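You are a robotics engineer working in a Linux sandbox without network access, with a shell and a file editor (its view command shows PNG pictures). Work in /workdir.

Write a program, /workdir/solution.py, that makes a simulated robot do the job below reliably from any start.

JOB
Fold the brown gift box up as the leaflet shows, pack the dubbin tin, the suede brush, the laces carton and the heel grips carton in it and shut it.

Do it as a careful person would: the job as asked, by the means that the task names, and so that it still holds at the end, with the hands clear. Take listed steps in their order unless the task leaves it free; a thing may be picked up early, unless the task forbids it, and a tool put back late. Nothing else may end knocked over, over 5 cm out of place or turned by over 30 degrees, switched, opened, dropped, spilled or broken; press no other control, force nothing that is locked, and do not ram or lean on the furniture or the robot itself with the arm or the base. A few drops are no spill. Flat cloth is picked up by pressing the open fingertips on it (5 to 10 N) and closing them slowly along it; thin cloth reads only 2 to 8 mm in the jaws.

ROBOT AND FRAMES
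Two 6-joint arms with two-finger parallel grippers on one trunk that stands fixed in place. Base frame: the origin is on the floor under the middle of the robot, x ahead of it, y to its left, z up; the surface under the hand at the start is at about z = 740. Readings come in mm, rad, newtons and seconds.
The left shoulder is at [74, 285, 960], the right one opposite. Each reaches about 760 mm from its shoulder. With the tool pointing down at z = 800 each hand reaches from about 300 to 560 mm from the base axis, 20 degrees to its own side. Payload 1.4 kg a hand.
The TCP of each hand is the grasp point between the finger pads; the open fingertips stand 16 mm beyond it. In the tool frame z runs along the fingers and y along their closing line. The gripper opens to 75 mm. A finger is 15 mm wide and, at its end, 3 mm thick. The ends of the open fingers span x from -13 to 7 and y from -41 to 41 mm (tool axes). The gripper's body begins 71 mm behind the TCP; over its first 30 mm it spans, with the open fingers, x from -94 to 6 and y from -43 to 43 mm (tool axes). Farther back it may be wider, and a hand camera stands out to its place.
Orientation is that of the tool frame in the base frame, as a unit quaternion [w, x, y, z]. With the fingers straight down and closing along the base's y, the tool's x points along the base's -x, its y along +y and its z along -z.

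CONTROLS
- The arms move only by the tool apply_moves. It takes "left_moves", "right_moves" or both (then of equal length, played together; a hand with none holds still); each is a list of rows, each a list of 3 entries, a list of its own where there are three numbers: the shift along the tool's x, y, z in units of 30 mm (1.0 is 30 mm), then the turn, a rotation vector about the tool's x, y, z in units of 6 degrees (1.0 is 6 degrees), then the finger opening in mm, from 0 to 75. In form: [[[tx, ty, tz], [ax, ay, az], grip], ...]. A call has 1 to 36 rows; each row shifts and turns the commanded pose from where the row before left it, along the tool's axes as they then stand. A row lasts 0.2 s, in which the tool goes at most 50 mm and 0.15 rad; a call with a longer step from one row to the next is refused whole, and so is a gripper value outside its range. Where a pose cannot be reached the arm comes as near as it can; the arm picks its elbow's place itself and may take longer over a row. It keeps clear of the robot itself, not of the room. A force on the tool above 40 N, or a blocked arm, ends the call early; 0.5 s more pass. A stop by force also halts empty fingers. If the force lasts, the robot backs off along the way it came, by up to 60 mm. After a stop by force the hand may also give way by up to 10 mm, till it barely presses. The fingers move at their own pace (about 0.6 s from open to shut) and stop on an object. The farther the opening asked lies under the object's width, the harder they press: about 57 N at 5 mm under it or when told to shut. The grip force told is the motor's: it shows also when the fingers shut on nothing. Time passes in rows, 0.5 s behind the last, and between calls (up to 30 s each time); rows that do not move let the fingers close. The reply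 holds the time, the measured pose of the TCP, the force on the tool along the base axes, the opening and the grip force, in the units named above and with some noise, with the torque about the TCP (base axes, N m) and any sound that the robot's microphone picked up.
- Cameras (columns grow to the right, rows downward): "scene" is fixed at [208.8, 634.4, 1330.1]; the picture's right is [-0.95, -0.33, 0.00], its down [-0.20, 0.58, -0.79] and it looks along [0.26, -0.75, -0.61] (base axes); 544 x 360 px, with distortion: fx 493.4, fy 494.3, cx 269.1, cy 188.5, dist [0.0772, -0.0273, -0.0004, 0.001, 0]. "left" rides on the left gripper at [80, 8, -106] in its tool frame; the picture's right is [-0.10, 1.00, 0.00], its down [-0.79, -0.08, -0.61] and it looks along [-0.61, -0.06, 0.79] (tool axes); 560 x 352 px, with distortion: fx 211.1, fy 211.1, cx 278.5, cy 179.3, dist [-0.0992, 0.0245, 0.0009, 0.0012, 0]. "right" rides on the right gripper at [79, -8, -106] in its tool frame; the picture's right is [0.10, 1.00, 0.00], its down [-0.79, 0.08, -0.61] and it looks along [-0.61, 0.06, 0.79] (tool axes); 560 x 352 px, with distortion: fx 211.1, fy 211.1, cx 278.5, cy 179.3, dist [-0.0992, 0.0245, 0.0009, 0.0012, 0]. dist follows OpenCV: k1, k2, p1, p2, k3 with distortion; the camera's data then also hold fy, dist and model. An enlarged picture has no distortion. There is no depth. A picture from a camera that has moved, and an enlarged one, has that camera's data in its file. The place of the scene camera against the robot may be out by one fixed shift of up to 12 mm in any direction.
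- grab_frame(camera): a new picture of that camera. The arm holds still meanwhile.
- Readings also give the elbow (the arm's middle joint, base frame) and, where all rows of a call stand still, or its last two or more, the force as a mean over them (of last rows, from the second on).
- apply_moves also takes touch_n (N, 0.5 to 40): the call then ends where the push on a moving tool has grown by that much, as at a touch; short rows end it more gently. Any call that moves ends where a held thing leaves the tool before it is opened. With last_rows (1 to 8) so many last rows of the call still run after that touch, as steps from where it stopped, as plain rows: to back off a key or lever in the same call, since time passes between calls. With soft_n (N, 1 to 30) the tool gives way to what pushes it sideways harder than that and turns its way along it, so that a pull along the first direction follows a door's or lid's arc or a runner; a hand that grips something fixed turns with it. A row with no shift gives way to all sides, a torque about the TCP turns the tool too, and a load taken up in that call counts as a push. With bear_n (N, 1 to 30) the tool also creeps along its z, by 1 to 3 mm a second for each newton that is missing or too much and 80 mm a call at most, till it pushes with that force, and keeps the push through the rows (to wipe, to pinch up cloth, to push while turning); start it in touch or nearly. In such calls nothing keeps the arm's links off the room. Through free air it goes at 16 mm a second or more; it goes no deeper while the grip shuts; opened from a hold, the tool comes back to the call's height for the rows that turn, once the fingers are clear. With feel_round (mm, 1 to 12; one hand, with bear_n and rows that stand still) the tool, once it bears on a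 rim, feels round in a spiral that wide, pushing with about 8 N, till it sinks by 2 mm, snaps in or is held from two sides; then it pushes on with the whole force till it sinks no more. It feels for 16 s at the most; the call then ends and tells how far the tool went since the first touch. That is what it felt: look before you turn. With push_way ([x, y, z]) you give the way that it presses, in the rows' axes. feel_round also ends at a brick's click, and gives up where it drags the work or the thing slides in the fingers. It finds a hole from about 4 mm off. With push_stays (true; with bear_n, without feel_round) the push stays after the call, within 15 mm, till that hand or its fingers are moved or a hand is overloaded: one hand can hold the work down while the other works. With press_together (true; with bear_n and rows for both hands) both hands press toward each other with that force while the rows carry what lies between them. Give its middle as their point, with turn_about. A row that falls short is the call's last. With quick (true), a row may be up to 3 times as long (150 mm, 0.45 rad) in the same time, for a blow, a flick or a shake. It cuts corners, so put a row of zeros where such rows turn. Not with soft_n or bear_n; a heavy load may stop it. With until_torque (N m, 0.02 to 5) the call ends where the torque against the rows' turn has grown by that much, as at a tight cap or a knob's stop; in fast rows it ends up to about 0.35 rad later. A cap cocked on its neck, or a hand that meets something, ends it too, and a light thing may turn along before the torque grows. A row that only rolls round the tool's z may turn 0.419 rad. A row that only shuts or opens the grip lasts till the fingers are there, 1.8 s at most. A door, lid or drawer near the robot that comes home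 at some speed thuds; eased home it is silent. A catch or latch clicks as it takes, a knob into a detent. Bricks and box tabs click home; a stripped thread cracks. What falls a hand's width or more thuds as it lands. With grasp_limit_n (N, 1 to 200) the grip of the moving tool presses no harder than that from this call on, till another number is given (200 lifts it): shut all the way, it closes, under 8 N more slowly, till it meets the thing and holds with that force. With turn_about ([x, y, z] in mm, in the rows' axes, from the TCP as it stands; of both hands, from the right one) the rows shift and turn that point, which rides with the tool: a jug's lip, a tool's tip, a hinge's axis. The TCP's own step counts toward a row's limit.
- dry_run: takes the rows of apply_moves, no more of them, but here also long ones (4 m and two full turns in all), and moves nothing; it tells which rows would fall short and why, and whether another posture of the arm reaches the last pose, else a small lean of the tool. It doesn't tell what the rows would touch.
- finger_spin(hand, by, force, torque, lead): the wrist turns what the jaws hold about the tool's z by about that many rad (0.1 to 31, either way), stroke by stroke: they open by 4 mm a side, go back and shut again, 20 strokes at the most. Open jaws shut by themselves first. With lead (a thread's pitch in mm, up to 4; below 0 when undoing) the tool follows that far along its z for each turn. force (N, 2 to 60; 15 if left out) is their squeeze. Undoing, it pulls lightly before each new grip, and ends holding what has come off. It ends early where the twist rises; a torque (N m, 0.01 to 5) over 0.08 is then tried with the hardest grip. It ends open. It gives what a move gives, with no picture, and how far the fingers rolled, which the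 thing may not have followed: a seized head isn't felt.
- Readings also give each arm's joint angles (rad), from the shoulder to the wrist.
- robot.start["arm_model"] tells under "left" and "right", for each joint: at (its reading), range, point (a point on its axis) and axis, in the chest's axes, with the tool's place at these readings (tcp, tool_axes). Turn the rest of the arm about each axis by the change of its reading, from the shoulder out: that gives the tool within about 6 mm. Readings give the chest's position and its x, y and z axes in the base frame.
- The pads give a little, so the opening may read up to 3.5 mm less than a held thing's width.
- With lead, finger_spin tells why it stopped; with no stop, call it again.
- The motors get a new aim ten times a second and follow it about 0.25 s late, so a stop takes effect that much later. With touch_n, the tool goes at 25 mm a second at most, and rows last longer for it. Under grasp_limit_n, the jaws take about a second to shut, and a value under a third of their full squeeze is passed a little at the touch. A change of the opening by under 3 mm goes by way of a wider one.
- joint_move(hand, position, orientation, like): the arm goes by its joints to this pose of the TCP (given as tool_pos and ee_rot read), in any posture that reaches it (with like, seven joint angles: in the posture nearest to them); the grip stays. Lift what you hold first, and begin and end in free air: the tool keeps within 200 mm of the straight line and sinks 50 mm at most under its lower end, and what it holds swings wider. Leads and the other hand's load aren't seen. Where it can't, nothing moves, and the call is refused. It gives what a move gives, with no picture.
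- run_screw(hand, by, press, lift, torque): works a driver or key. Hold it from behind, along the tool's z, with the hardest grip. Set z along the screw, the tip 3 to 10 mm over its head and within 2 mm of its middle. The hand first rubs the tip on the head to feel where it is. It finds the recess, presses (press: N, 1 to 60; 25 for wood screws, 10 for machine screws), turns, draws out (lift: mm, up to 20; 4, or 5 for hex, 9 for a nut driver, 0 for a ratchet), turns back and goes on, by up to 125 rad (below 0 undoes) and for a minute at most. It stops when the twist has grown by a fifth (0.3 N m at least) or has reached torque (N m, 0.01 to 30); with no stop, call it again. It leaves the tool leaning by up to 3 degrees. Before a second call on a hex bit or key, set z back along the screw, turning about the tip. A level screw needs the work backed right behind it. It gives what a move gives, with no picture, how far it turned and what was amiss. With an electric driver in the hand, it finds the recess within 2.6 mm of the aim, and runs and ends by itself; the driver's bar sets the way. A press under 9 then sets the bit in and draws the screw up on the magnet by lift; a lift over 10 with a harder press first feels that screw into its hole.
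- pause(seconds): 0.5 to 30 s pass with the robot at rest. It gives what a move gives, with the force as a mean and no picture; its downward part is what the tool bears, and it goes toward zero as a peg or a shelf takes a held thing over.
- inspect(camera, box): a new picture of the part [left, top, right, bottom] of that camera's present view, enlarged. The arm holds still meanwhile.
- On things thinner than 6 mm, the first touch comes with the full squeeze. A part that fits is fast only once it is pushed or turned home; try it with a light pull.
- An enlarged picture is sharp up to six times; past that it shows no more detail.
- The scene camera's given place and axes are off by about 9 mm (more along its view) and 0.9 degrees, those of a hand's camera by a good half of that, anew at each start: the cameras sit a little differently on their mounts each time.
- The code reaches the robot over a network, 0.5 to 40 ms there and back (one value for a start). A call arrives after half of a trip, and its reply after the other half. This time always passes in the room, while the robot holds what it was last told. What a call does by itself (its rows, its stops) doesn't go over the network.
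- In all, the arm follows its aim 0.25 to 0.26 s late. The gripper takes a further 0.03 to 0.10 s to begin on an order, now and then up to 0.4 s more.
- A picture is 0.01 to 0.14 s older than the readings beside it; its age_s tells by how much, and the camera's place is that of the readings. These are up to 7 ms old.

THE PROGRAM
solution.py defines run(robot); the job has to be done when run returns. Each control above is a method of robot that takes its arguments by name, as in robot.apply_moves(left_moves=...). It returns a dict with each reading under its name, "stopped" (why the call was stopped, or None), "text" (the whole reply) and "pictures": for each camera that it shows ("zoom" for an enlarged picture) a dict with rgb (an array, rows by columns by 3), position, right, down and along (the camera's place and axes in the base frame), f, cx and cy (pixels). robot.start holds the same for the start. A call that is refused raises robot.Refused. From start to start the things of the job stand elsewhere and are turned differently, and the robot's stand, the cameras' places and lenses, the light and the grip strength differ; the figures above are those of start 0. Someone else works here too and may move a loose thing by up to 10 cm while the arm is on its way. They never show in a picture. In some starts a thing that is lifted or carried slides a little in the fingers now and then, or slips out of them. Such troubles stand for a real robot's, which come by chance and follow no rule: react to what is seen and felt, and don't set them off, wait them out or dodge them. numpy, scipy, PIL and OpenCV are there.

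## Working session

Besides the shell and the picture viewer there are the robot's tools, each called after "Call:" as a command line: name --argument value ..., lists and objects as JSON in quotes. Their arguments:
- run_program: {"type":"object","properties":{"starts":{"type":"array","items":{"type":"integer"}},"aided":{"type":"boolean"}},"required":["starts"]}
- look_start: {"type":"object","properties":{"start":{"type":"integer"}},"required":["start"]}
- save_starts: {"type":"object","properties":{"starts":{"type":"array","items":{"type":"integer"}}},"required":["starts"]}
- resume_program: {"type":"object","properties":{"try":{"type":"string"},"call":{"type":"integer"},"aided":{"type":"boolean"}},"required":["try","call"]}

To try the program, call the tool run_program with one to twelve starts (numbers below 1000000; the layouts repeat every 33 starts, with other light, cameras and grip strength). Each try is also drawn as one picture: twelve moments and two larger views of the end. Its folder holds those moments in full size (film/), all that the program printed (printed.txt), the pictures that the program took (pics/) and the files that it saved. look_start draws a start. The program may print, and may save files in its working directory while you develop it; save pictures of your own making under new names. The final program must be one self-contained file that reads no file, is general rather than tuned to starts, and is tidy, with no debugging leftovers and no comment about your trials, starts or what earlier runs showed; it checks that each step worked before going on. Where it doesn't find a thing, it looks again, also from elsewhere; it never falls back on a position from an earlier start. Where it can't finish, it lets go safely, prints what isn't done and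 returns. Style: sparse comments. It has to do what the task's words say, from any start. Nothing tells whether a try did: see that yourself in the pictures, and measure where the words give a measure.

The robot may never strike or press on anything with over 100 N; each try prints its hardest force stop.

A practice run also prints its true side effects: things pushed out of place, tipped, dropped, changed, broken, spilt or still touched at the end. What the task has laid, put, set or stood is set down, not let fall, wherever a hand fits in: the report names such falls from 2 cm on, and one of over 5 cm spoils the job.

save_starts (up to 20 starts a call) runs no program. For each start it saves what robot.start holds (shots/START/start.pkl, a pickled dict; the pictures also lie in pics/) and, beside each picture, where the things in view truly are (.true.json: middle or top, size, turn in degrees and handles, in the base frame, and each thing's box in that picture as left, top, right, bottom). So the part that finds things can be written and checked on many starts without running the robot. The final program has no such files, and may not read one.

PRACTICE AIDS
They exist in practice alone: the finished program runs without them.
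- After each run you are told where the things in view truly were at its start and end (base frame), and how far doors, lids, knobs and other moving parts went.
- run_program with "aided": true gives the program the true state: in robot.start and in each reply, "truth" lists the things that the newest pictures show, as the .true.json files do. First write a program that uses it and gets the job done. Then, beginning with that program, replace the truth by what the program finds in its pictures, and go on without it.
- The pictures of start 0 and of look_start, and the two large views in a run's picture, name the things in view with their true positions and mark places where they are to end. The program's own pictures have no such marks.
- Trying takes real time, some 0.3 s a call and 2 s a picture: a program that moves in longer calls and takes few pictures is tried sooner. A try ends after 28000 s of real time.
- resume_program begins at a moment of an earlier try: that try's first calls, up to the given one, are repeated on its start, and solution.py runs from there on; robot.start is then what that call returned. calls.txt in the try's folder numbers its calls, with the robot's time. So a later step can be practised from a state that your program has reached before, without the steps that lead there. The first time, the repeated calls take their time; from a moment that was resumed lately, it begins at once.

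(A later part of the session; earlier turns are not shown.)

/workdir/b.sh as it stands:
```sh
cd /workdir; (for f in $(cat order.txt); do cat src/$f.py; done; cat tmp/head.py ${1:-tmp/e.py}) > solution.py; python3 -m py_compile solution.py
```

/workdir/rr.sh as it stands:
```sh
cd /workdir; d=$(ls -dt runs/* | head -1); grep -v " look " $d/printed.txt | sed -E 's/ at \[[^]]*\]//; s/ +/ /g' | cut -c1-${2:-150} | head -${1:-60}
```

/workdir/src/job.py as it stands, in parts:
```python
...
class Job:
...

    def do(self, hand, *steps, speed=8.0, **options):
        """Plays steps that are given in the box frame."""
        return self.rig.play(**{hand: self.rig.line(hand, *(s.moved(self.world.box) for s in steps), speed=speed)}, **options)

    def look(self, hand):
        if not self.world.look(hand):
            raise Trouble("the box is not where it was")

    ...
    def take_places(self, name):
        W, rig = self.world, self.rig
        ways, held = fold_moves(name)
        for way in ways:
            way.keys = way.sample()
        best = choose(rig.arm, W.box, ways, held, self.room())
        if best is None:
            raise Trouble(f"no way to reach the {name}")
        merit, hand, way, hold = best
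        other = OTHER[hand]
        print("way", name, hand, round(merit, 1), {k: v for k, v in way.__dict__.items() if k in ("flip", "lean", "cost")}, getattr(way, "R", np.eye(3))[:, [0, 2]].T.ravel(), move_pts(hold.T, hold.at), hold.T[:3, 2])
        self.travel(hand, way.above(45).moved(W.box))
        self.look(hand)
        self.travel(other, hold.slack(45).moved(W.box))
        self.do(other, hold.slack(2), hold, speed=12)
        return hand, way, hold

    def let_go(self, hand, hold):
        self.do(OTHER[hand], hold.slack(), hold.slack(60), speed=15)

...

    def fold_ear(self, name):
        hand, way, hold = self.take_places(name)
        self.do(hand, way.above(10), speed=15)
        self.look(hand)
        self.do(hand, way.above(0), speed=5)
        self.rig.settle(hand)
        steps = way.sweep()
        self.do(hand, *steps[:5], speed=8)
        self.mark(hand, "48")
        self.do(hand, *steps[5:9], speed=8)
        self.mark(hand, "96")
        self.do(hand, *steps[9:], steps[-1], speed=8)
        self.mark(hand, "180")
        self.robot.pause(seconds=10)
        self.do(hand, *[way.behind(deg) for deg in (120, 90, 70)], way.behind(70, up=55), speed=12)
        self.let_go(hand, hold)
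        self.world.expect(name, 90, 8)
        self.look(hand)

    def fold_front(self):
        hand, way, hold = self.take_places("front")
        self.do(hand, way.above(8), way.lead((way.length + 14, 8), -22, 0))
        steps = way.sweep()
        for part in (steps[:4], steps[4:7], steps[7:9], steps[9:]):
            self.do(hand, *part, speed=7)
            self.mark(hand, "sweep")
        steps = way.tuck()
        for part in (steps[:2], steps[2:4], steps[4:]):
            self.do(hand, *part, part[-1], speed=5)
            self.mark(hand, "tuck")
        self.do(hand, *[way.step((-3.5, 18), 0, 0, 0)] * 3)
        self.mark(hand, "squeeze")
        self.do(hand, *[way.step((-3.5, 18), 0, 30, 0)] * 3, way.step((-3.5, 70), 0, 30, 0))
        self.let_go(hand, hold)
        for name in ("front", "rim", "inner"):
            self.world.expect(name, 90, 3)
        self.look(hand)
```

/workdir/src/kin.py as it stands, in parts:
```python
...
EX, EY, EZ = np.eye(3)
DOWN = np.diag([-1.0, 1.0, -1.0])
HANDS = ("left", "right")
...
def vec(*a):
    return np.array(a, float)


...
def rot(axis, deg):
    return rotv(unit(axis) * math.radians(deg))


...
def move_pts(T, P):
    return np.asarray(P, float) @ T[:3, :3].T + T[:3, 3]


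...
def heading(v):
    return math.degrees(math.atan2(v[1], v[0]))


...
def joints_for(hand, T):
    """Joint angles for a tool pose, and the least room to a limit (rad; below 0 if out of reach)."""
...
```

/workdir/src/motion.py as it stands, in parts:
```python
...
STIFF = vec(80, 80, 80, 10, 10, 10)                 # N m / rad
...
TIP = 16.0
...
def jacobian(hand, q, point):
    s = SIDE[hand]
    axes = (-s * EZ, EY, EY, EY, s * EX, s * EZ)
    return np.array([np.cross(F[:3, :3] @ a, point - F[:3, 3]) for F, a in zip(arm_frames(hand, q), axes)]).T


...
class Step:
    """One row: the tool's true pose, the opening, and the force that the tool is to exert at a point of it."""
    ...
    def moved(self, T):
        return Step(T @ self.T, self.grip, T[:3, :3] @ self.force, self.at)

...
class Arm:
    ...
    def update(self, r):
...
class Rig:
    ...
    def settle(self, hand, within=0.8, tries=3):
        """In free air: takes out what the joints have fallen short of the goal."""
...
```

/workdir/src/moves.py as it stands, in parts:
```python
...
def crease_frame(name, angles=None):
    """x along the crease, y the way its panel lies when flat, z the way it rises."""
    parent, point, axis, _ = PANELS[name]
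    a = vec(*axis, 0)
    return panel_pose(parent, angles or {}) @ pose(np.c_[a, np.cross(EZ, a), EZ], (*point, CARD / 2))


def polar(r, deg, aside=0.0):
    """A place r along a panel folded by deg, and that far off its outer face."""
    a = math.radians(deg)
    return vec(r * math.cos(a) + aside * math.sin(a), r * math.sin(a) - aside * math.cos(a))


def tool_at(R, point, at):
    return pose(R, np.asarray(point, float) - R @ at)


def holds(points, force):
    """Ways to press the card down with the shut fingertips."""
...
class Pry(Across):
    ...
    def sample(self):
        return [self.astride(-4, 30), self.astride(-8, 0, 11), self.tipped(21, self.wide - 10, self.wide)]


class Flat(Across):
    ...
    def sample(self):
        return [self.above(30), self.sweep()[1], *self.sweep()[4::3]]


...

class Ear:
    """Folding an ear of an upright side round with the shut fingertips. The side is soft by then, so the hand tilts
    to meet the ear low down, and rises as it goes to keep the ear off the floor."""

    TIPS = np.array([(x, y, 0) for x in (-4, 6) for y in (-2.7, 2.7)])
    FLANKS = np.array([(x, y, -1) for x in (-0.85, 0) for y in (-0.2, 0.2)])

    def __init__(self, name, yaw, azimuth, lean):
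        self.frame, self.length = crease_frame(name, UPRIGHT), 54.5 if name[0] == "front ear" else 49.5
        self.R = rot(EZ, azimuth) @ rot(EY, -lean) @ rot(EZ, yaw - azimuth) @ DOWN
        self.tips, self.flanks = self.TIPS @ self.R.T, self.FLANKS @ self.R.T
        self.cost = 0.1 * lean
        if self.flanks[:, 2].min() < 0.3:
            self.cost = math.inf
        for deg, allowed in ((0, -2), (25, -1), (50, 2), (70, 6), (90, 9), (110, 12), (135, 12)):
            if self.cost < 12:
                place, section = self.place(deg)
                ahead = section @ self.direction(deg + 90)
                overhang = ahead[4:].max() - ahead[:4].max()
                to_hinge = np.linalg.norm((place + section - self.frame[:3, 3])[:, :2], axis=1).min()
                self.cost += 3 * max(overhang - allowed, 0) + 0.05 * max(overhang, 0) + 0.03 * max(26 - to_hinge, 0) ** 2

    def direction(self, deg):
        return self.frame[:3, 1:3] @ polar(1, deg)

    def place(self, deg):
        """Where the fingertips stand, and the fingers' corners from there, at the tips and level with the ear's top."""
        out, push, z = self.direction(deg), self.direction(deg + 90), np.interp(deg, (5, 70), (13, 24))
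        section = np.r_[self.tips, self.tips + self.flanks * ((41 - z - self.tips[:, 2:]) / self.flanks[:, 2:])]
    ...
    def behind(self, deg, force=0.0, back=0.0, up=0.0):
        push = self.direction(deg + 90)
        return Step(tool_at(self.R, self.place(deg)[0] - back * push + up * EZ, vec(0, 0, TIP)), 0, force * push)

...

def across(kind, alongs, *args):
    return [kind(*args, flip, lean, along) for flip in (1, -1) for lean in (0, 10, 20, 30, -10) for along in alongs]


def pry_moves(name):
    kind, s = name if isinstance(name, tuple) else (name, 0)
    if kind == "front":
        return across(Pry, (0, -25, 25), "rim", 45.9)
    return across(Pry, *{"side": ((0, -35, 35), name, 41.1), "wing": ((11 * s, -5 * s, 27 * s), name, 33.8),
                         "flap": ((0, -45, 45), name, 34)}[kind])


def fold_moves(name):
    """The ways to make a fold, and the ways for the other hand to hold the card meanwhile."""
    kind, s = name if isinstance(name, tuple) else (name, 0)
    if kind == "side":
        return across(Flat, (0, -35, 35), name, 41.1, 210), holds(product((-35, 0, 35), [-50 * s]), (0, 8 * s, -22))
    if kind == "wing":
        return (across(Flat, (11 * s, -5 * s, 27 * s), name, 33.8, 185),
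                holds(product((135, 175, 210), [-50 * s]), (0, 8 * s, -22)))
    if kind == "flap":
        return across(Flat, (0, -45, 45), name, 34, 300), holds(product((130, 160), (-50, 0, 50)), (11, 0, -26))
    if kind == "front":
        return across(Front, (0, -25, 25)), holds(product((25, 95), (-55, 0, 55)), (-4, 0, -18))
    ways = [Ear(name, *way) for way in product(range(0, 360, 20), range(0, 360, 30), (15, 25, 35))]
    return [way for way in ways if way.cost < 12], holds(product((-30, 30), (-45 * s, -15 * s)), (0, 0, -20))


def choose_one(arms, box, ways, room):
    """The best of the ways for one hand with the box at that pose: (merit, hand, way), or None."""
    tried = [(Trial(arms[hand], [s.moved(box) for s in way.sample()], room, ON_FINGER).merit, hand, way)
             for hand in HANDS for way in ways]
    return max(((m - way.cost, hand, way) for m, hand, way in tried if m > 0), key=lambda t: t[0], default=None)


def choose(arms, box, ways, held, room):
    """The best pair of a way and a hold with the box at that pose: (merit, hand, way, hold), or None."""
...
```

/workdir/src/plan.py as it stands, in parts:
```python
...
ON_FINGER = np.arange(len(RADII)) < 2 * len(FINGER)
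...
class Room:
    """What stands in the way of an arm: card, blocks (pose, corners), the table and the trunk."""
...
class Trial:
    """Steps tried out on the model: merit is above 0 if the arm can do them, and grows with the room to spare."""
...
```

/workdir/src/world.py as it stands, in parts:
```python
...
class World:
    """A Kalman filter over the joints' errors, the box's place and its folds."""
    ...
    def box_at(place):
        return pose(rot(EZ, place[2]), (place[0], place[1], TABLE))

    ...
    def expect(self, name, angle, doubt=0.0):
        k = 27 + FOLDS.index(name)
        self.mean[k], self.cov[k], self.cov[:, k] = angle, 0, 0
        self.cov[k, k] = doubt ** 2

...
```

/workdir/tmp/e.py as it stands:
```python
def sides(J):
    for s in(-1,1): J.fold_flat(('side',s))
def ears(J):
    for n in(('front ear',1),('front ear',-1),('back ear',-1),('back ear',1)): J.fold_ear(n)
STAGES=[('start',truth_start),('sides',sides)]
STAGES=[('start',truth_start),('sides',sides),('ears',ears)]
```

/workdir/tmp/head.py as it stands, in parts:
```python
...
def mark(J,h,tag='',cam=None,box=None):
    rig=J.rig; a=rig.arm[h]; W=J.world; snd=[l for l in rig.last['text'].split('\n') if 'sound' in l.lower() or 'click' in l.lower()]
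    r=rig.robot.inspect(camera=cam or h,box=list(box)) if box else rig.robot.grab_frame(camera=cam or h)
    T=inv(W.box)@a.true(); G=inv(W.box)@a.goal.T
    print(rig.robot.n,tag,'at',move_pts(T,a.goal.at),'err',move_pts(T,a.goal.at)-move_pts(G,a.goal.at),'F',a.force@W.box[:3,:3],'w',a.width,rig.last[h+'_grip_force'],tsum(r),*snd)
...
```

View /workdir/tmp/m.png

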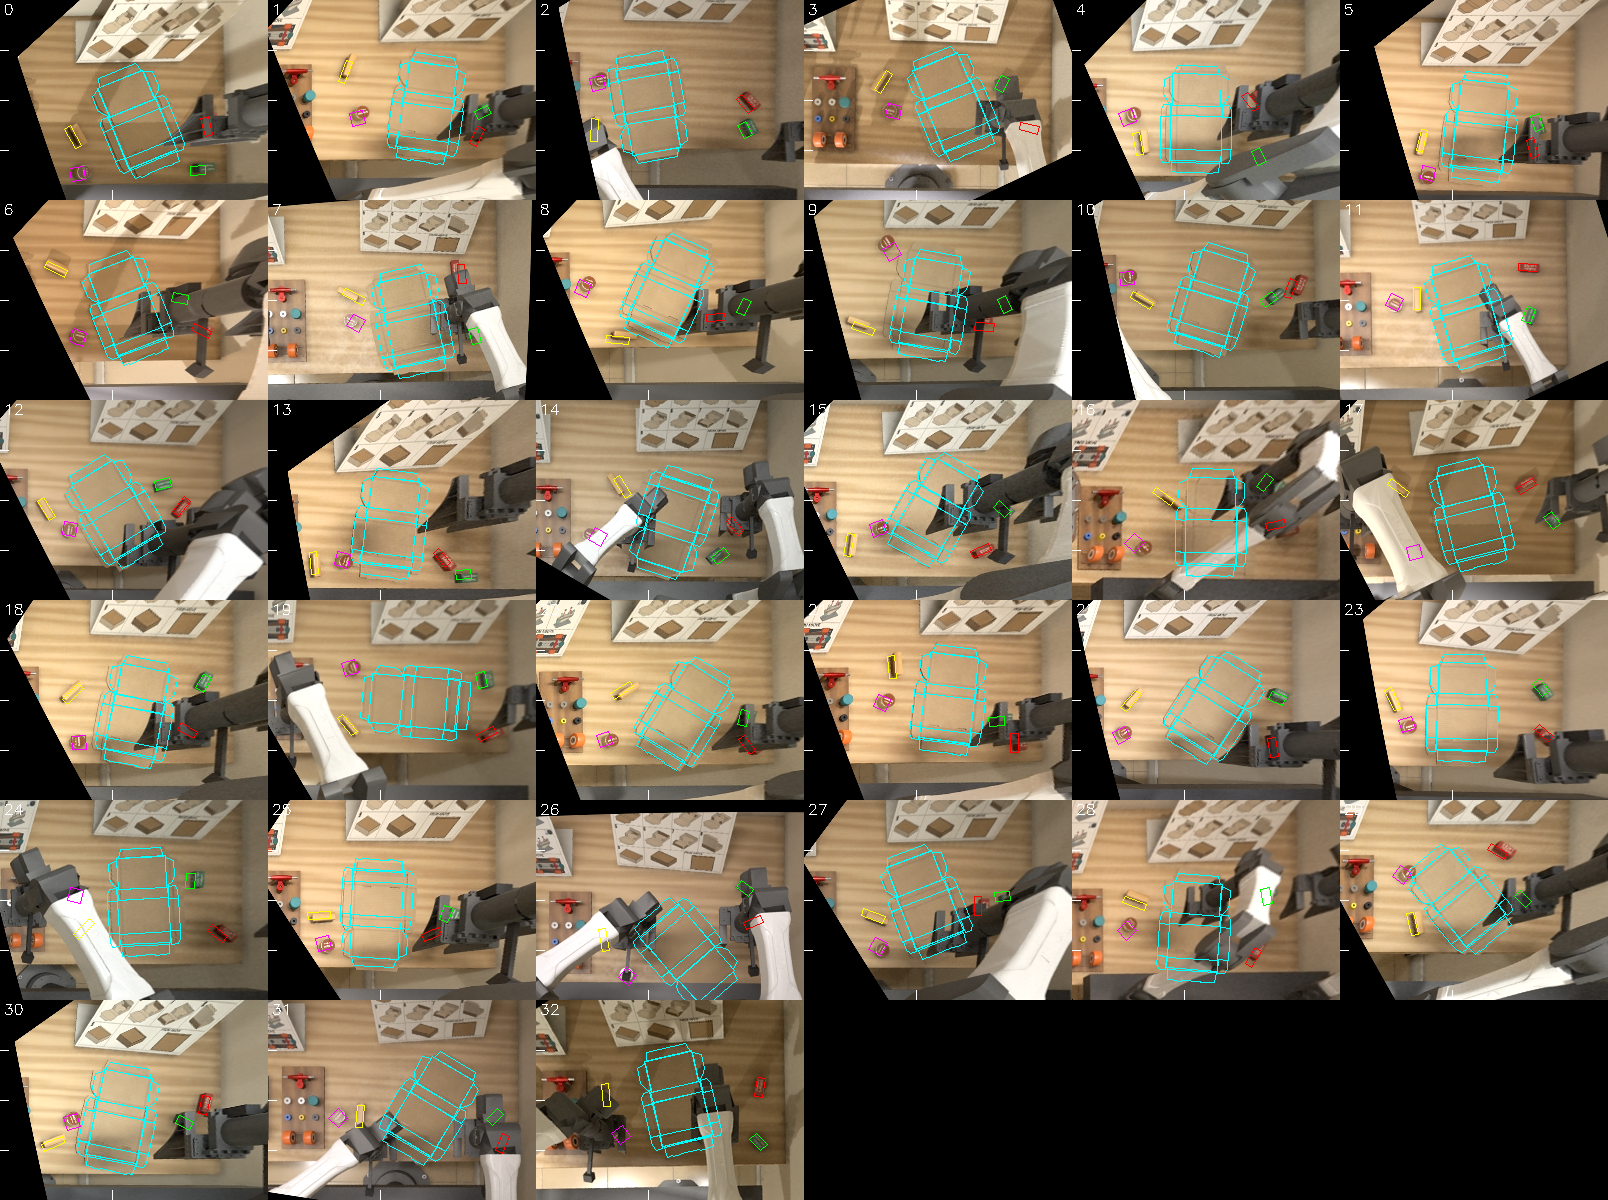

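```bash
cd /workdir && python3 - <<'E'
p='src/moves.py'; s=open(p).read()
s=s.replace("((0, -2), (25, -1), (50, 2), (70, 6), (90, 9), (110, 12), (135, 12))","((0, -2), (25, -1), (50, 3), (70, 9), (90, 14), (110, 20), (135, 25))")
s=s.replace("0.05 * max(overhang, 0) + 0.03 *","0.07 * max(overhang, 0) + 0.02 *")
open(p,'w').write(s)
E
sh b.sh; cat > tmp/t.py <<'E'
from lib import *
class A(Arm):
    def __init__(s,h): s.hand=h; s.offset=np.zeros(6)
arms={h:A(h) for h in HANDS}
B=World.box_at((370,-40,-2)); room=Room(B,{('side',1):85,('side',-1):76},[])
for n in (('front ear',1),('front ear',-1)):
    t=time.time(); W,_=fold_moves(n); print(n,len(W),time.time()-t)
    for w in sorted(W,key=lambda w:heading(w.R[:,0])):
        m=[Trial(arms[h],[s.moved(B) for s in w.sample()],room,ON_FINGER).merit for h in HANDS]
        if max(m)>-3: print(round(heading(w.R[:,0])),round(w.cost,1),w.R[:,2].round(2),np.array(m))
E
./py tmp/t.py
```

```text
('front ear', 1) 49 0.10529828071594238
-159 11.6 [ 0.2 -0.4 -0.9] [  1.3 -27.1]
-140 10.7 [ 0.1 -0.2 -1. ] [10.  -8.3]
-120 9.8 [ 0.2 -0.1 -1. ] [10. 10.]
-120 10.1 [ 0.4 -0.2 -0.9] [-14.8  10. ]
-101 7.8 [ 0.2 -0.1 -1. ] [-3.6 10. ]
-81 8.7 [ 0.2 -0.1 -1. ] [-20.6   4.5]
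-20 8.1 [-0.1 -0.2 -1. ] [-49.3  -0.4]
-1 11.6 [-0.1 -0.2 -1. ] [-25.6  -3. ]
0 2.9 [-0.  -0.3 -1. ] [-22.3  -1.9]
166 11.5 [ 0.3 -0.5 -0.8] [ -1.  -27.8]
('front ear', -1) 49 0.11212944984436035
120 9.8 [ 0.2  0.1 -1. ] [-56.  10.]
140 10.7 [ 0.1  0.2 -1. ] [-92.7  10. ]
```

Call:
resume_program --try "037_start4" --call 70 --aided true

```text
start 4: the program ran to its end; ended at 275 s after 81 calls; force stops 0; side effects: none; picture: runs/041_start4/film.png
truly, at the start (base frame, mm): brown gift box middle [369.0, -44.0, 741.0], turned -91.0 degrees; dubbin tin middle [432.0, 230.0, 751.0], turned 20.0 degrees; brown gift box inside top [370.0, -44.0, 743.0], turned -91.0 degrees; suede brush middle [327.0, 188.0, 753.0], turned 8.0 degrees; laces carton middle [494.0, -262.0, 749.0], turned 38.0 degrees; heel grips carton middle [277.0, -295.0, 749.0], turned 24.0 degrees; brown gift box right front ear middle [275.0, -165.0, 741.0], turned to -0.0 degrees (shut 90.0, open 0.0); brown gift box right side middle [366.0, -168.0, 741.0], turned to 0.0 degrees (shut 90.0, open 0.0); brown gift box front wall middle [279.0, -43.0, 741.0], turned to -0.0 degrees (shut 90.0, open 0.0); brown gift box wall top middle [255.0, -42.0, 741.0], turned to -0.0 degrees (shut 90.0, open 0.0); brown gift box inner wall middle [230.0, -41.0, 741.0], turned to 0.0 degrees (shut 90.0, open 0.0); brown gift box left front ear middle [280.0, 80.0, 741.0], turned to -0.0 degrees (shut 90.0, open 0.0); brown gift box right back ear middle [455.0, -169.0, 741.0], turned to 0.0 degrees (shut 90.0, open 0.0); brown gift box left side middle [371.0, 79.0, 741.0], turned to 0.0 degrees (shut 90.0, open 0.0); brown gift box back wall middle [458.0, -46.0, 741.0], turned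 to -0.0 degrees (shut 90.0, open 0.0); brown gift box left back ear middle [460.0, 77.0, 741.0], turned to 0.0 degrees (shut 90.0, open 0.0)
truly, at the end (base frame, mm): brown gift box middle [374.0, -39.0, 742.0], turned -92.0 degrees; dubbin tin middle [432.0, 230.0, 751.0], turned 20.0 degrees; brown gift box inside top [375.0, -39.0, 743.0], turned -92.0 degrees; suede brush middle [327.0, 188.0, 753.0], turned 8.0 degrees; laces carton middle [494.0, -262.0, 749.0], turned 38.0 degrees; heel grips carton middle [277.0, -295.0, 749.0], turned 24.0 degrees; brown gift box left back ear middle [442.0, 42.0, 768.0], turned to 86.6 degrees (shut 90.0, open 0.0); brown gift box right front ear middle [291.0, -120.0, 767.0], turned to 56.0 degrees (shut 90.0, open 0.0); brown gift box right side middle [370.0, -145.0, 763.0], turned to 77.0 degrees (shut 90.0, open 0.0); brown gift box left side middle [377.0, 68.0, 763.0], turned to 76.7 degrees (shut 90.0, open 0.0); brown gift box front wall middle [284.0, -36.0, 742.0], turned to 0.1 degrees (shut 90.0, open 0.0); brown gift box right back ear middle [437.0, -123.0, 768.0], turned to 84.8 degrees (shut 90.0, open 0.0); brown gift box back wall middle [463.0, -42.0, 742.0], turned to 0.0 degrees (shut 90.0, open 0.0); brown gift box wall top middle [259.0, -35.0, 742.0], turned to -0.0 degrees (shut 90.0, open 0.0); brown gift box left lid wing middle [553.0, 69.0, 742.0], turned to 0.0 degrees (shut 90.0, open 0.0); brown gift box inner wall middle [235.0, -34.0, 742.0], turned to -0.0 degrees (shut 90.0, open 0.0)
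truly, parts that move: brown gift box right front ear turns from 90 (shut) to 0 (open) degrees: -0 at the start, -3 to 96 on the way, 56 at the end; brown gift box right side turns from 90 (shut) to 0 (open) degrees: 0 at the start, 0 to 92.1 on the way, 77 at the end; brown gift box front wall turns from 90 (shut) to 0 (open) degrees: -0 at the start, -0 to 0.1 on the way, 0.1 at the end; brown gift box wall top turns from 90 (shut) to 0 (open) degrees: -0 at the start, -0 to -0 on the way, -0 at the end; brown gift box inner wall turns from 90 (shut) to 0 (open) degrees: 0 at the start, 0 to 0 on the way, -0 at the end; brown gift box left front ear turns from 90 (shut) to 0 (open) degrees: -0 at the start, -8.3 to 82.1 on the way, 49.2 at the end; brown gift box right back ear turns from 90 (shut) to 0 (open) degrees: 0 at the start, -2.9 to 143.7 on the way, 84.8 at the end; brown gift box left side turns from 90 (shut) to 0 (open) degrees: 0 at the start, 0 to 92.3 on the way, 76.7 at the end
-8
way ('front ear', -1) right 0.2 {'cost': np.float64(9.7789874698234)} [-0.5  0.9  0.   0.2  0.1 -1. ] [-30.  45.   3.] [-0.2 -0.2 -1. ]
92 look right True q=0.60 n=190 box[373, -39, 741]y-2t0 Rfe=-3 Lfe=49 Ls=82 Rs=76 Lbe=-8 Rbe=-3
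96 look right True q=0.59 n=181 box[373, -39, 741]y-2t0 Rfe=-3 Ls=82 Lfe=49 Rs=76 Lbe=-8 Rbe=-3
102 48 at [-93.3 -80.2  18.9] err [ 2.9 -1.7 -0.7] F [-3.2 -5.1  1.6] w 0.0 0.1 box[373, -39, 741]y-2t0 Rfe=43 Ls=82 Lfe=49 Rs=84 Lbe=-8 Rbe=-3
104 96 at [-79.3 -70.7  20.1] err [-2.6 -7.8 -3.9] F [-7.3 -3.3  2.9] w 0.0 0.1 box[373, -39, 741]y-2t0 Rfe=75 Ls=82 Lfe=49 Rs=85 Lbe=-8 Rbe=-3
106 180 at [-76.6 -66.   19.9] err [-30.6  -6.6  -4.1] F [-11.1  -1.1   7.8] w 0.0 0.1 box[373, -39, 741]y-2t0 Rfe=95 Ls=82 Lfe=49 Rs=92 Lbe=-8 Rbe=-3
110 look right True q=0.42 n=279 box[373, -39, 742]y-2t0 Rfe=56 Lfe=49 Ls=82 Rs=82 Lbe=-8 Rbe=-3
way ('back ear', -1) right 7.0 {'cost': np.float64(3.0314310618462765)} [-1.  -0.   0.2 -0.2  0.4 -0.9] [-30.  45.   3.] [ 0.3  0.  -1. ]
112 look right True q=0.50 n=142 box[373, -39, 742]y-2t0 Rbe=-3 Lfe=49 Ls=82 Rs=82 Lbe=-8
116 look right True q=0.48 n=138 box[373, -39, 741]y-2t0 Rbe=-3 Ls=82 Lfe=49 Rs=82 Lbe=-8
122 48 at [ 94.7 -80.5  16.6] err [-0.2  1.3 -3. ] F [10.9 -0.2 -2.6] w 0.0 0.1 box[373, -39, 741]y-2t0 Rbe=46 Ls=82 Lfe=49 Rs=87
124 96 at [ 67.6 -65.1  20.3] err [-5.3 -1.  -3.7] F [10.7  1.5 -2.7] w 0.0 0.1 box[373, -39, 741]y-2t0 Rbe=99 Ls=82 Lfe=49 Rs=85
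126 180 at [ 44.  -71.8  20.6] err [-3.1 -3.2 -3.4] F [10.1  2.5 -2. ] w 0.0 0.0 box[373, -39, 741]y-2t0 Rbe=144 Rs=81 Ls=82 Lfe=49 Lbe=-8
130 look right True q=0.46 n=150 box[373, -39, 741]y-2t0 Rbe=85 Ls=82 Lfe=49 Rs=77 Lbe=-8
way ('back ear', 1) left 7.0 {'cost': np.float64(3.0430399319189694)} [-1.   0.   0.  -0.  -0.3 -1. ] [-30. -45.   3.] [ 0.2  0.2 -1. ]
132 look left True q=0.41 n=141 box[373, -39, 741]y-2t0 Rbe=85 Lbe=-8 Rs=77 Ls=82 Lfe=49
136 look left True q=0.47 n=124 box[373, -39, 741]y-2t0 Lbe=-8 Rs=77 Ls=82 Rbe=85 Lfe=49
142 48 at [90.3 91.8 16.7] err [-4.9  9.8 -2.9] F [ 3.4  0.9 -0.9] w 0.0 9.9 box[373, -39, 741]y-2t0 Lbe=32 Rs=77 Ls=87 Rbe=85 Lfe=49
144 96 at [72.9 74.  14.9] err [-0.2 10.  -9.1] F [12.8 -3.3 -1.9] w 0.0 9.0 box[373, -39, 741]y-2t0 Lbe=91 Rs=77 Ls=92 Rbe=85 Lfe=49
146 180 at [51.  76.7 18. ] err [ 2.9  8.5 -6. ] F [ 9.7 -3.7 -2.5] w 0.0 9.5 box[373, -39, 741]y-2t0 Lbe=146 Ls=81 Rs=77 Rbe=85 Lfe=49
150 look left True q=0.40 n=147 box[374, -39, 742]y-2t0 Lbe=87 Rs=77 Ls=77 Rbe=85 Lfe=49
CKPT ears call 151
```

```bash
cd /workdir && sh rr.sh 30 170
```

```text
resumed sides 70
way ('front ear', 1) left 0.2 {'cost': np.float64(9.778987469823397)} [-0.5 -0.9 0. 0.2 -0.1 -1. ] [-30. -45. 3.] [ 0.4 0.4 -0.8]
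82 48 err [ 4. 0.3 -0.1] F [-4.8 5.8 1.5] w 0.0 9.9 box[371, -40, 741]y-2t0 Lfe=47 Rs=76 Rfe=-3 Ls=84 Rbe=-3 Lbe=-8
84 96 err [-5.9 7.2 -3. ] F [-7.3 3.5 1.7] w 0.0 9.8 box[371, -40, 741]y-2t0 Lfe=65 Rs=76 Rfe=-3 Ls=88 Lbe=-8
86 180 err [-33.9 6.6 -2.4] F [-12. 2.9 7.6] w 0.0 9.4 box[371, -40, 741]y-2t0 Lfe=81 Rs=76 Rfe=-3 Ls=92 Lbe=-8
way ('front ear', -1) right 0.2 {'cost': np.float64(9.7789874698234)} [-0.5 0.9 0. 0.2 0.1 -1. ] [-30. 45. 3.] [-0.2 -0.2 -1. ]
102 48 err [ 2.9 -1.7 -0.7] F [-3.2 -5.1 1.6] w 0.0 0.1 box[373, -39, 741]y-2t0 Rfe=43 Ls=82 Lfe=49 Rs=84 Lbe=-8 Rbe=-3
104 96 err [-2.6 -7.8 -3.9] F [-7.3 -3.3 2.9] w 0.0 0.1 box[373, -39, 741]y-2t0 Rfe=75 Ls=82 Lfe=49 Rs=85 Lbe=-8 Rbe=-3
106 180 err [-30.6 -6.6 -4.1] F [-11.1 -1.1 7.8] w 0.0 0.1 box[373, -39, 741]y-2t0 Rfe=95 Ls=82 Lfe=49 Rs=92 Lbe=-8 Rbe=-3
way ('back ear', -1) right 7.0 {'cost': np.float64(3.0314310618462765)} [-1. -0. 0.2 -0.2 0.4 -0.9] [-30. 45. 3.] [ 0.3 0. -1. ]
122 48 err [-0.2 1.3 -3. ] F [10.9 -0.2 -2.6] w 0.0 0.1 box[373, -39, 741]y-2t0 Rbe=46 Ls=82 Lfe=49 Rs=87
124 96 err [-5.3 -1. -3.7] F [10.7 1.5 -2.7] w 0.0 0.1 box[373, -39, 741]y-2t0 Rbe=99 Ls=82 Lfe=49 Rs=85
126 180 err [-3.1 -3.2 -3.4] F [10.1 2.5 -2. ] w 0.0 0.0 box[373, -39, 741]y-2t0 Rbe=144 Rs=81 Ls=82 Lfe=49 Lbe=-8
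way ('back ear', 1) left 7.0 {'cost': np.float64(3.0430399319189694)} [-1. 0. 0. -0. -0.3 -1. ] [-30. -45. 3.] [ 0.2 0.2 -1. ]
142 48 err [-4.9 9.8 -2.9] F [ 3.4 0.9 -0.9] w 0.0 9.9 box[373, -39, 741]y-2t0 Lbe=32 Rs=77 Ls=87 Rbe=85 Lfe=49
144 96 err [-0.2 10. -9.1] F [12.8 -3.3 -1.9] w 0.0 9.0 box[373, -39, 741]y-2t0 Lbe=91 Rs=77 Ls=92 Rbe=85 Lfe=49
146 180 err [ 2.9 8.5 -6. ] F [ 9.7 -3.7 -2.5] w 0.0 9.5 box[373, -39, 741]y-2t0 Lbe=146 Ls=81 Rs=77 Rbe=85 Lfe=49
CKPT ears call 151
```

```bash
cd /workdir && cat > tmp/t.py <<'E'
from lib import *
np.set_printoptions(precision=2)
B=World.box_at((370,-40,-2))
for n,h,way in ((('front ear',1),'left',(240,330,15)),(('front ear',-1),'right',(120,30,15)),(('back ear',1),'left',(180,270,15)),(('back ear',-1),'right',(180,90,15))):
    w=min((Ear(n,way[0]-180,a,15) for a in range(0,360,30)),key=lambda w:w.cost)
    print(n,w.R[:,0],w.R[:,2],w.cost)
    for d in (0,30,60,90,120,138):
        s=w.behind(d,1).moved(B); q=joints_for(h,s.T)[0]; J=jacobian(h,q,move_pts(s.T,s.at)); C=J@np.diag(1/STIFF)@J.T/1000
        p=s.force; F=np.linalg.solve(C,p)
        print(d,'C.p',C@p,'slope',(C@p)[2]/(C@p@p),'up',(C@(p+.5*EZ))[2]/(C@(p+.5*EZ)@p),'stallF z/p',F[2]/(F@p))
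E
./py tmp/t.py
```

```text
('front ear', 1) [-0.5  -0.87  0.  ] [ 0.22 -0.13 -0.97] 9.778987469823397
0 C.p [ 2.12 -6.22  2.83] slope 0.4609135221085717 up 0.5221433533743096 stallF z/p -1.4660566054112683
30 C.p [ 5.57 -6.94  3.86] slope 0.44123362603907007 up 0.4754608016590975 stallF z/p -1.5537301365878353
60 C.p [ 7.48 -5.41  3.75] slope 0.40655284156034116 up 0.4591561373522148 stallF z/p -1.562348121126807
90 C.p [ 7.61 -2.31  2.58] slope 0.3357938111817522 up 0.4451416198463224 stallF z/p -1.188259394824604
120 C.p [5.86 1.38 0.76] slope 0.1305132907999645 up 0.36274011931819444 stallF z/p -0.03744242675851142
138 C.p [ 4.08  3.4  -0.42] slope -0.07999181224136896 up 0.21900057166627118 stallF z/p 0.537646480014897
('front ear', -1) [-0.5   0.87 -0.  ] [ 0.22  0.13 -0.97] 9.778987469823399
0 C.p [2.35 5.04 2.31] slope 0.4512013595602738 up 0.5065704187899414 stallF z/p -1.6736263115515808
30 C.p [6.31 5.77 3.47] slope 0.4207784158525276 up 0.44374537349294435 stallF z/p -1.747177413876045
60 C.p [8.26 4.57 3.55] slope 0.37610383455938506 up 0.41179678743958315 stallF z/p -1.8612827304347754
90 C.p [8.14 1.89 2.59] slope 0.3214121463412955 up 0.39716573556655965 stallF z/p -1.5785238466501104
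120 C.p [ 6.02 -1.32  0.97] slope 0.16741140465033807 up 0.3437143845273971 stallF z/p -0.061350112601757656
138 C.p [ 4.03 -3.07 -0.11] slope -0.022716532457196126 up 0.2282982560625461 stallF z/p 0.6485156975096312
('back ear', 1) [-1.  0.  0.] [-0.   -0.26 -0.97] 3.0430399319189694
0 C.p [ 0.24 -6.    1.58] slope 0.2645134984249649 up 0.49824238521236164 stallF z/p -0.4437231970179294
30 C.p [-3.83 -4.87  0.85] slope 0.1386578934679644 up 0.40873614374311995 stallF z/p -0.30785684475105096
60 C.p [-6.81 -2.34 -0.12] slope -0.016360413551754008 up 0.2450748635399325 stallF z/p -0.06955788702181048
90 C.p [-8.06  0.96 -1.12] slope -0.13810236764172662 up 0.08946296700517838 stallF z/p 0.3004274057130071
120 C.p [-7.31  3.93 -1.86] slope -0.22463720365379541 up -0.02056134125706336 stallF z/p 0.603280093295452
138 C.p [-5.94  5.18 -2.07] slope -0.26601714786547337 up -0.06283367458273312 stallF z/p 0.6576666723546202
('back ear', -1) [-1.  0. -0.] [ 0.    0.26 -0.97] 3.0430399319189703
0 C.p [0.65 5.51 1.34] slope 0.2416192479476744 up 0.45742952617938915 stallF z/p -0.4454979476087051
30 C.p [-3.58  4.7   0.7 ] slope 0.12038138894264461 up 0.3612077515951705 stallF z/p -0.32288536893751996
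60 C.p [-6.83  2.5  -0.15] slope -0.020423642353873405 up 0.19654234913118196 stallF z/p -0.09566272580755625
90 C.p [-8.37 -0.49 -1.  ] slope -0.12027272621704546 up 0.059301134610984324 stallF z/p 0.31288173388663676
120 C.p [-7.82 -3.23 -1.62] slope -0.19197367987102334 up -0.02967532535237663 stallF z/p 0.6592277351542947
138 C.p [-6.5  -4.41 -1.78] slope -0.23119610254650647 up -0.06507328347213909 stallF z/p 0.70185216865712
```

```bash
cd /workdir && cp src/moves.py tmp/moves_push.py && python3 - <<'E'
import re
p='src/moves.py'; s=open(p).read()
a=s.index('class Ear:'); b=s.index('def across(')
s=s[:a]+'''class Ear:
    """Pinching an ear of an upright side and turning it round with the wrist."""

    def __init__(self, name, flip, first, last):
        self.frame, self.flip, self.leans = crease_frame(name, {("side", name[1]): 87}), flip, (first, last)
        self.radius = (54.5 if name[0] == "front ear" else 49.5) - 17 + 2 * flip
        self.cost = 0.05 * (abs(first) + abs(last) + abs(first - last))

    def at(self, deg, grip, up=0.0):
        out = self.frame[:3, 1:3] @ polar(1, deg)
        R = rot(EZ, heading(out * self.flip) + 180) @ DOWN @ rot(EY, -np.interp(deg, (0, 140), self.leans))
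        return Step(tool_at(R, self.frame[:3, 3] + self.radius * out + up * EZ, vec(1, 0, TIP)), grip)

    def above(self, z):
        return self.at(0, 36, z)

    def sample(self):
        return [self.above(40), *[self.at(deg, 3) for deg in (0, 35, 70, 105, 140)]]


'''+s[b:]
a=s.index('    ways = [Ear(name, *way)'); b=s.index('def choose_one')
s=s[:a]+'''    ways = [Ear(name, *way) for way in product((1, -1), (-15, 0, 15, 30), (-15, 0, 15, 30)) if abs(way[1] - way[2]) < 31]
    far = (-130, -90) if kind == "back ear" else (110, 200)
    return ways, holds([*product((-35, 35), (-50 * s, 0)), *product(far, (-60, 0, 60))], (0, 0, -12))


'''+s[b:]
open(p,'w').write(s)
E
cat > tmp/map2.py <<'E'
from lib import *
from multiprocessing import Pool
class A(Arm):
    def __init__(s,h): s.hand=h; s.offset=np.zeros(6)
arms={h:A(h) for h in HANDS}
OPS=[('front ear',-1),('front ear',1),('back ear',-1),('back ear',1)]
MV={n:fold_moves(n)[0] for n in OPS}
for n in OPS:
    for w in MV[n]: w.keys=w.sample()
def ev(p):
    B=World.box_at(p); room=Room(B,{('side',1):85,('side',-1):85},[]); out=''
    for n in OPS:
        m=[max(Trial(arms[h],[s.moved(B) for s in w.keys],room,ON_FINGER).merit for w in MV[n]) for h in HANDS]
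        out+='B' if min(m)>0 else 'L' if m[0]>0 else 'R' if m[1]>0 else '.'
    return out
if __name__=='__main__':
    TH=(-120,-90,-75,-60,-45,-30,-15,0); XS=(360,400,440,480); YS=(100,50,0,-50,-100,-150)
    P=[(x,y,t) for t in TH for x in XS for y in YS]
    with Pool(2) as pool: R=dict(zip(P,pool.map(ev,P,4)))
    print('Rfe Lfe Rbe Lbe ; columns y=',YS)
    for t in TH:
        for x in XS: print(f'{t:4d} {x}','   '.join(R[x,y,t] for y in YS))
E
time ./py tmp/map2.py
```

```text
Rfe Lfe Rbe Lbe ; columns y= (100, 50, 0, -50, -100, -150)
-120 360 LL.B   LL.B   LL.R   L..R   B..R   B..R
-120 400 LLLB   LLLR   L.LR   L.LR   B.LR   B.LR
-120 440 L.LR   L.LR   L.LR   B.LR   B.LR   B.LR
-120 480 L.L.   L.L.   L.LR   L.LR   B.LR   B..R
 -90 360 BLLR   BLLR   RLLR   RLBR   RLBR   RRRR
 -90 400 BLLL   BLLR   BLLR   RLBR   R.BR   RRRR
 -90 440 LLL.   BLL.   BLBR   R.BR   R.RR   R.RR
 -90 480 LLL.   BLL.   B.B.   R.B.   R.RR   R.RR
 -75 360 RLB.   RLBR   RLBR   RBRR   RBRR   RBRR
 -75 400 RLB.   RLBR   RLBR   RLRR   RBRR   RRRR
 -75 440 RLB.   RLB.   RLB.   R.R.   R.RR   RRRR
 -75 480 LLB.   RLB.   R.B.   R.R.   R.R.   R.R.
 -60 360 .LR.   .LR.   .LRR   .BRR   .BRR   .RRR
 -60 400 RLB.   RLR.   RLR.   RLRR   RBRR   RRRR
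 -60 440 RLB.   RLB.   RLR.   RLR.   RLR.   RRRR
 -60 480 RLB.   RLR.   RLR.   R.R.   R.R.   R.R.
 -45 360 .LR.   .LR.   ..R.   .RRR   .RRR   .RRR
 -45 400 RLR.   RLR.   RLR.   RRR.   RRRR   RRRR
 -45 440 RLR.   RLR.   RLR.   R.R.   RRR.   RRR.
 -45 480 RLR.   RLR.   RLR.   R.R.   R.R.   RRR.
 -30 360 ..R.   L.R.   LRR.   LRRR   .RRR   .RR.
 -30 400 B.R.   B.R.   B.R.   BRR.   BRRR   .RR.
 -30 440 RLR.   R.R.   B.R.   BRR.   RRR.   RRR.
 -30 480 RLR.   R.R.   R.R.   B.R.   RRR.   RRR.
 -15 360 B.R.   L.R.   LRRL   .RRL   .RRL   .RR.
 -15 400 B.R.   B.R.   LRRL   LRRL   .RR.   .RR.
 -15 440 B.R.   B.R.   BRR.   LRR.   .RR.   .RR.
 -15 480 B...   B.R.   B.R.   .RR.   .RR.   .RR.
   0 360 L.RL   LRRL   LRRL   LRRL   .RRL   .R.L
   0 400 L.RL   LRRL   LRRL   LRRL   .RRL   .R..
   0 440 L..L   L.RL   LRRL   .RRL   .RR.   .R..
   0 480 L...   L..L   ....   .RR.   .R..   .R..
real	0m9.498s
user	0m18.034s
sys	0m0.089s
```

```bash
cd /workdir && cat > tmp/map.py <<'E'
from lib import *
from multiprocessing import Pool
class A(Arm):
    def __init__(s,h): s.hand=h; s.offset=np.zeros(6)
arms={h:A(h) for h in HANDS}
OPS=[('side',-1),('side',1),('front ear',-1),('front ear',1),('back ear',-1),('back ear',1),'front',('wing',-1),('wing',1),'flap']
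MV={}
for i,n in enumerate(OPS):
    ways,held=fold_moves(n)
    for w in ways: w.keys=w.sample()
    ang={m:85. for m in OPS[:i]}
    if i>6: ang.update(rim=90,inner=90)
    MV[n]=ways,held,ang,(None if 'ear' in n[0] else pry_moves(n))
def ev(p):
    B=World.box_at(p); out=''
    for i,n in enumerate(OPS):
        ways,held,ang,pry=MV[n]; room=Room(B,ang,[])
        b=choose(arms,B,ways,held,room)
        out+='.' if not b else '?' if pry and not choose_one(arms,B,pry,room) else b[1][0].upper() if b[0]>4 else b[1][0]
        if i in(1,5,6): out+=' '
    return out
if __name__=='__main__':
    TH=eval(sys.argv[1]); XS=eval(sys.argv[2]); YS=eval(sys.argv[3])
    P=[(x,y,t) for t in TH for x in XS for y in YS]
    with Pool(2) as pool: R=dict(zip(P,pool.map(ev,P,4)))
    print('ops: Rs Ls | Rfe Lfe Rbe Lbe | front | Rw Lw flap ; columns y=',YS)
    for t in TH:
        for x in XS: print(f'{t:4d} {x}','   '.join(R[x,y,t] for y in YS))
E
time ./py tmp/map.py "(-105,-90,-75,-60,-45,-30,-15,0)" "(350,390,430,470)" "(60,20,-20,-60,-100)"
```

```text
ops: Rs Ls | Rfe Lfe Rbe Lbe | front | Rw Lw flap ; columns y= (60, 20, -20, -60, -100)
-105 350 .R LL.R L ..R   .R LL.R L ..R   .R LL.R L ..R   .R LL.R L ..R   .R l..R L ..R
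-105 390 LR LL.R L .RR   LR LL.R L .RR   LR LL.R L .RR   LR LL.R L .RR   LR L.lR L .RR
-105 430 L. Ll.r L LRR   L. L..R L LRR   Lr L..R L LRR   LR L..R L LRR   LR L..R L LRR
-105 470 L. L... L lRR   L. L... L LRR   L. L..r L LRR   L. L..R L LRR   L. L..R L lrR
 -90 350 .L LL.R L .RR   .L .L.R L .RR   .R .L.R L .RR   .R .LRR L .RR   .R .LRR L .rR
 -90 390 ll LL.R L rRR   r. lL.R L LRR   l. .LrR L LRR   rr .LRR L lRR   rR ..RR L rRR
 -90 430 R. LL.. L L.R   R. LL.r L L.R   R. .lRR L L.R   R. ..RR L L.R   L. ..RR L r.R
 -90 470 R. LL.. L L.R   R. L.r. L L.R   R. l.R. L L.R   L. ..RR L r.R   L. ..RR L ..R
 -75 350 .L .LRR L R.R   .L .LRR L R.R   .L .LRR L R.R   .L .LRR L RrR   .L .LRR L RrR
 -75 390 RL .LRR L R.R   RL .LRR L R.R   RL .LRR L R.R   RL .LRR L R.R   R. .LRR L R.R
 -75 430 RL .LR. L R.R   Rl .LR. L R.R   R. .LR. L r.R   R. .lRr L r.R   R. ..RR L ..R
 -75 470 R. .LR. L r.R   R. .lR. L ..R   R. ..R. L r.r   R. ..R. L ..r   R. ..R. L ..r
 -60 350 RL .LR. L RlR   RL .LRR L R.R   RL .LRR L R.R   RL .LRR L R.R   RL .rRR L R.R
 -60 390 RL rLR. L R.R   RL rLR. L R.R   RL rLR. L R.R   RL rLRR L R.R   RL rlRR L R.R
 -60 430 RL .LR. L R.R   RL .LR. L R.R   RL .LR. L R.R   RL .LR. L R.R   RL .lR. L ..r
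 -60 470 RL .LR. L R.R   RL .LR. L R.R   RL .LR. L R.R   R. .lR. L ..r   R. ..R. L ...
 -45 350 RL .LR. L RLR   RL .lR. L RLR   RL ..RR L R.R   RL ..RR L R.R   RL ..RR L R.R
 -45 390 RL RLR. L R.R   RL rlR. L R.R   RL r.R. L R.R   RL r.Rr L R.R   RL r.RR L R.R
 -45 430 RL rLR. L R.R   RL .lR. L R.R   RL r.R. L R.R   RL ..R. L R.R   RL r.R. L ..r
 -45 470 RL .LR. L ?..   RL .LR. L R..   RL .lR. L R..   RL ..R. L ...   RL ..R. L ...
 -30 350 RL ..R. . RLR   RL l.R. . RLR   RL l.RR . RLR   RL l.RR . RLR   RL ..Rr . R.R
 -30 390 RL R.R. l RL.   RL L.R. l RL.   RL L.R. l R..   RL L.R. L R..   RL L.Rr L R..
 -30 430 RL R.R. L R..   RL R.R. L R..   RL R.R. L R..   RL L.R. L R..   RL l.R. L r..
 -30 470 RL r.R. L ?..   RL r.R. L ?..   RL l.R. L r..   RL l.R. L ...   RL ..R. L ...
 -15 350 RL L.R. . RL.   RL L.Rl . RL.   RL L.Rl . RL.   RL ..RL . RL.   RL ..RL . Rl.
 -15 390 RL L.R. . RL.   RL L.R. . RL.   RL L.Rl . Rl.   RL l.Rl . R?.   RL ..R. . R..
 -15 430 RL L.R. . ?L.   RL r.R. . R?.   RL l.R. . R..   RL l.R. . R..   RL ..R. . R..
 -15 470 RL l.R. L ?..   RL r.R. L ?..   RL ..R. L ...   RL ..R. L r..   RL ..R. L r..
   0 350 RL ..RL . RL.   RL ..RL . RL.   RL ..RL . RL.   RL ..RL . RL.   RL ..rL . RL.
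   0 390 RL ..RL . ?L.   RL ..RL . RL.   RL ..RL . RL.   RL ..RL . R?.   RL ..rL . R?.
   0 430 RL ..RL . ?l.   RL ..RL . ?l.   RL ..RL . R?.   RL ..RL . R?.   RL ..rl . R..
   0 470 RL .... R .?.   RL ..rl R .?.   RL ..rl L ?..   RL .... L ?..   RL .... L R..
real	2m22.781s
user	4m41.239s
sys	0m0.091s
```

```bash
cd /workdir && python3 - <<'E'
import re
p='src/moves.py'; s=open(p).read()
a=s.index('class Ear:'); b=s.index('def across(')
s=s[:a]+'''class Ear:
    """Pinching an ear of an upright side and turning it round with the wrist, from one angle to another."""

    def __init__(self, name, flip, lean, first, last):
        self.frame, self.flip, self.lean = crease_frame(name, {("side", name[1]): 87}), flip, lean
        self.radius = (54.5 if name[0] == "front ear" else 49.5) - 17 + 2 * flip
        self.first, self.last = first, last
        self.cost = 0.1 * abs(lean) + 0.04 * first + 0.15 * (140 - last)

    def at(self, deg, grip, up=0.0):
        out, along = (self.frame[:3, 1:3] @ polar(1, a) for a in (deg, max(deg, self.first)))
        R = rot(EZ, heading(along * self.flip) + 180) @ DOWN @ rot(EY, -self.lean)
        radius = self.radius - 0.12 * max(self.first - deg, 0)
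        return Step(tool_at(R, self.frame[:3, 3] + radius * out + up * EZ, vec(1, 0, TIP)), grip)

    def above(self, z):
        return self.at(-4, 36 + 0.6 * self.first, z)

    def close(self):
        return [self.at(-4 + (self.first + 4) * t, (36 + 0.6 * self.first) * (1 - t)) for t in (0.2, 0.4, 0.6, 0.8, 1, 1, 1)]

    def sweep(self):
        return [self.at(deg, 0) for deg in np.arange(self.last, self.first, -7)[::-1]]

    def sample(self):
        return [self.above(40), *[self.at(deg, 3) for deg in np.linspace(self.first, self.last, 5)]]


'''+s[b:]
s=s.replace("product((1, -1), (-15, 0, 15, 30), (-15, 0, 15, 30)) if abs(way[1] - way[2]) < 31]","product((1, -1), (-15, 0, 15, 30), (0, 25, 45), (140, 120))]")
open(p,'w').write(s)
p='src/job.py'; s=open(p).read()
a=s.index('    def fold_ear('); b=s.index('    def fold_front(')
s=s[:a]+'''    def fold_ear(self, name):
        hand, way, hold = self.take_places(name)
        self.do(hand, way.above(25), speed=15)
        self.look(hand)
        self.do(hand, way.above(0), speed=8)
        self.rig.settle(hand, 2)
        self.do(hand, *way.close(), grasp_limit_n=16)
        self.mark(hand, "closed")
        steps = way.sweep()
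        self.do(hand, *steps[:6], turn=8)
        self.mark(hand, "half")
        self.do(hand, *steps[6:], steps[-1], turn=8)
        self.mark(hand, "end")
        self.robot.pause(seconds=10)
        self.do(hand, *[way.at(deg, 0) for deg in np.linspace(way.last, 82, 7)], *[way.at(80, 28)] * 3, way.at(80, 28, 45), turn=8)
        self.let_go(hand, hold)
        self.world.expect(name, 85, 8)
        self.look(hand)

'''+s[b:]
s=s.replace("def do(self, hand, *steps, speed=8.0, **options):","def do(self, hand, *steps, speed=8.0, turn=6.0, **options):").replace("for s in steps), speed=speed)}","for s in steps), speed=speed, turn=turn)}")
s=s.replace('''if k in ("flip", "lean", "cost")}, getattr(way, "R", np.eye(3))[:, [0, 2]].T.ravel(), ''','''if k in ("flip", "lean", "first", "last")}, ''')
open(p,'w').write(s)
E
sh b.sh; sed -i 's/^OPS=\[(.side.,-1).*/&\nONLY=eval(sys.argv[4]) if len(sys.argv)>4 else range(10)/; s/^        ways,held,ang,pry=MV\[n\]; room/        if i not in ONLY: continue\n&/' tmp/map.py;  time ./py tmp/map.py "(-90,-75,-60,-45,-30,-15,0)" "(370,410,450)" "(40,0,-40,-80)" "(2,3,4,5)"
```

```text
ops: Rs Ls | Rfe Lfe Rbe Lbe | front | Rw Lw flap ; columns y= (40, 0, -40, -80)
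 -90 370 LLRR    LLRR    LLRR    LLRR 
 -90 410 LLRR    LLRR    LLRR    LlRR 
 -90 450 LLRr    LlRr    LlRR    L.RR 
 -75 370 LLRR    LLRR    LLRR    lLRR 
 -75 410 LLRR    LLRR    LLRR    LLRR 
 -75 450 LLRr    LLRR    LLRR    L.RR 
 -60 370 lLRR    .LRR    .LRR    .LRR 
 -60 410 LLRR    rLRR    rLRR    RLRR 
 -60 450 LLR.    lLR.    .LRr    .lRR 
 -45 370 lLRR    lLRR    lLRR    llRR 
 -45 410 LLR.    LLR.    LLRr    LlRR 
 -45 450 lLR.    lLR.    lLR.    LLR. 
 -30 370 LLRl    LlR.    L.RR    LlRR 
 -30 410 LLR.    LlR.    L.R.    L.R. 
 -30 450 LLR.    LlR.    LlR.    r.R. 
 -15 370 LlRL    RLRL    RLRL    RLRR 
 -15 410 RlRl    RLRL    RLRL    RLR. 
 -15 450 RlRl    RlR.    RlR.    RLR. 
   0 370 RLRL    RLRL    RLRL    RLRL 
   0 410 RLRL    RLRL    RLRL    RLRL 
   0 450 RLRL    RLRL    RLRL    RLR. 
real	1m3.461s
user	2m1.831s
sys	0m0.160s
```

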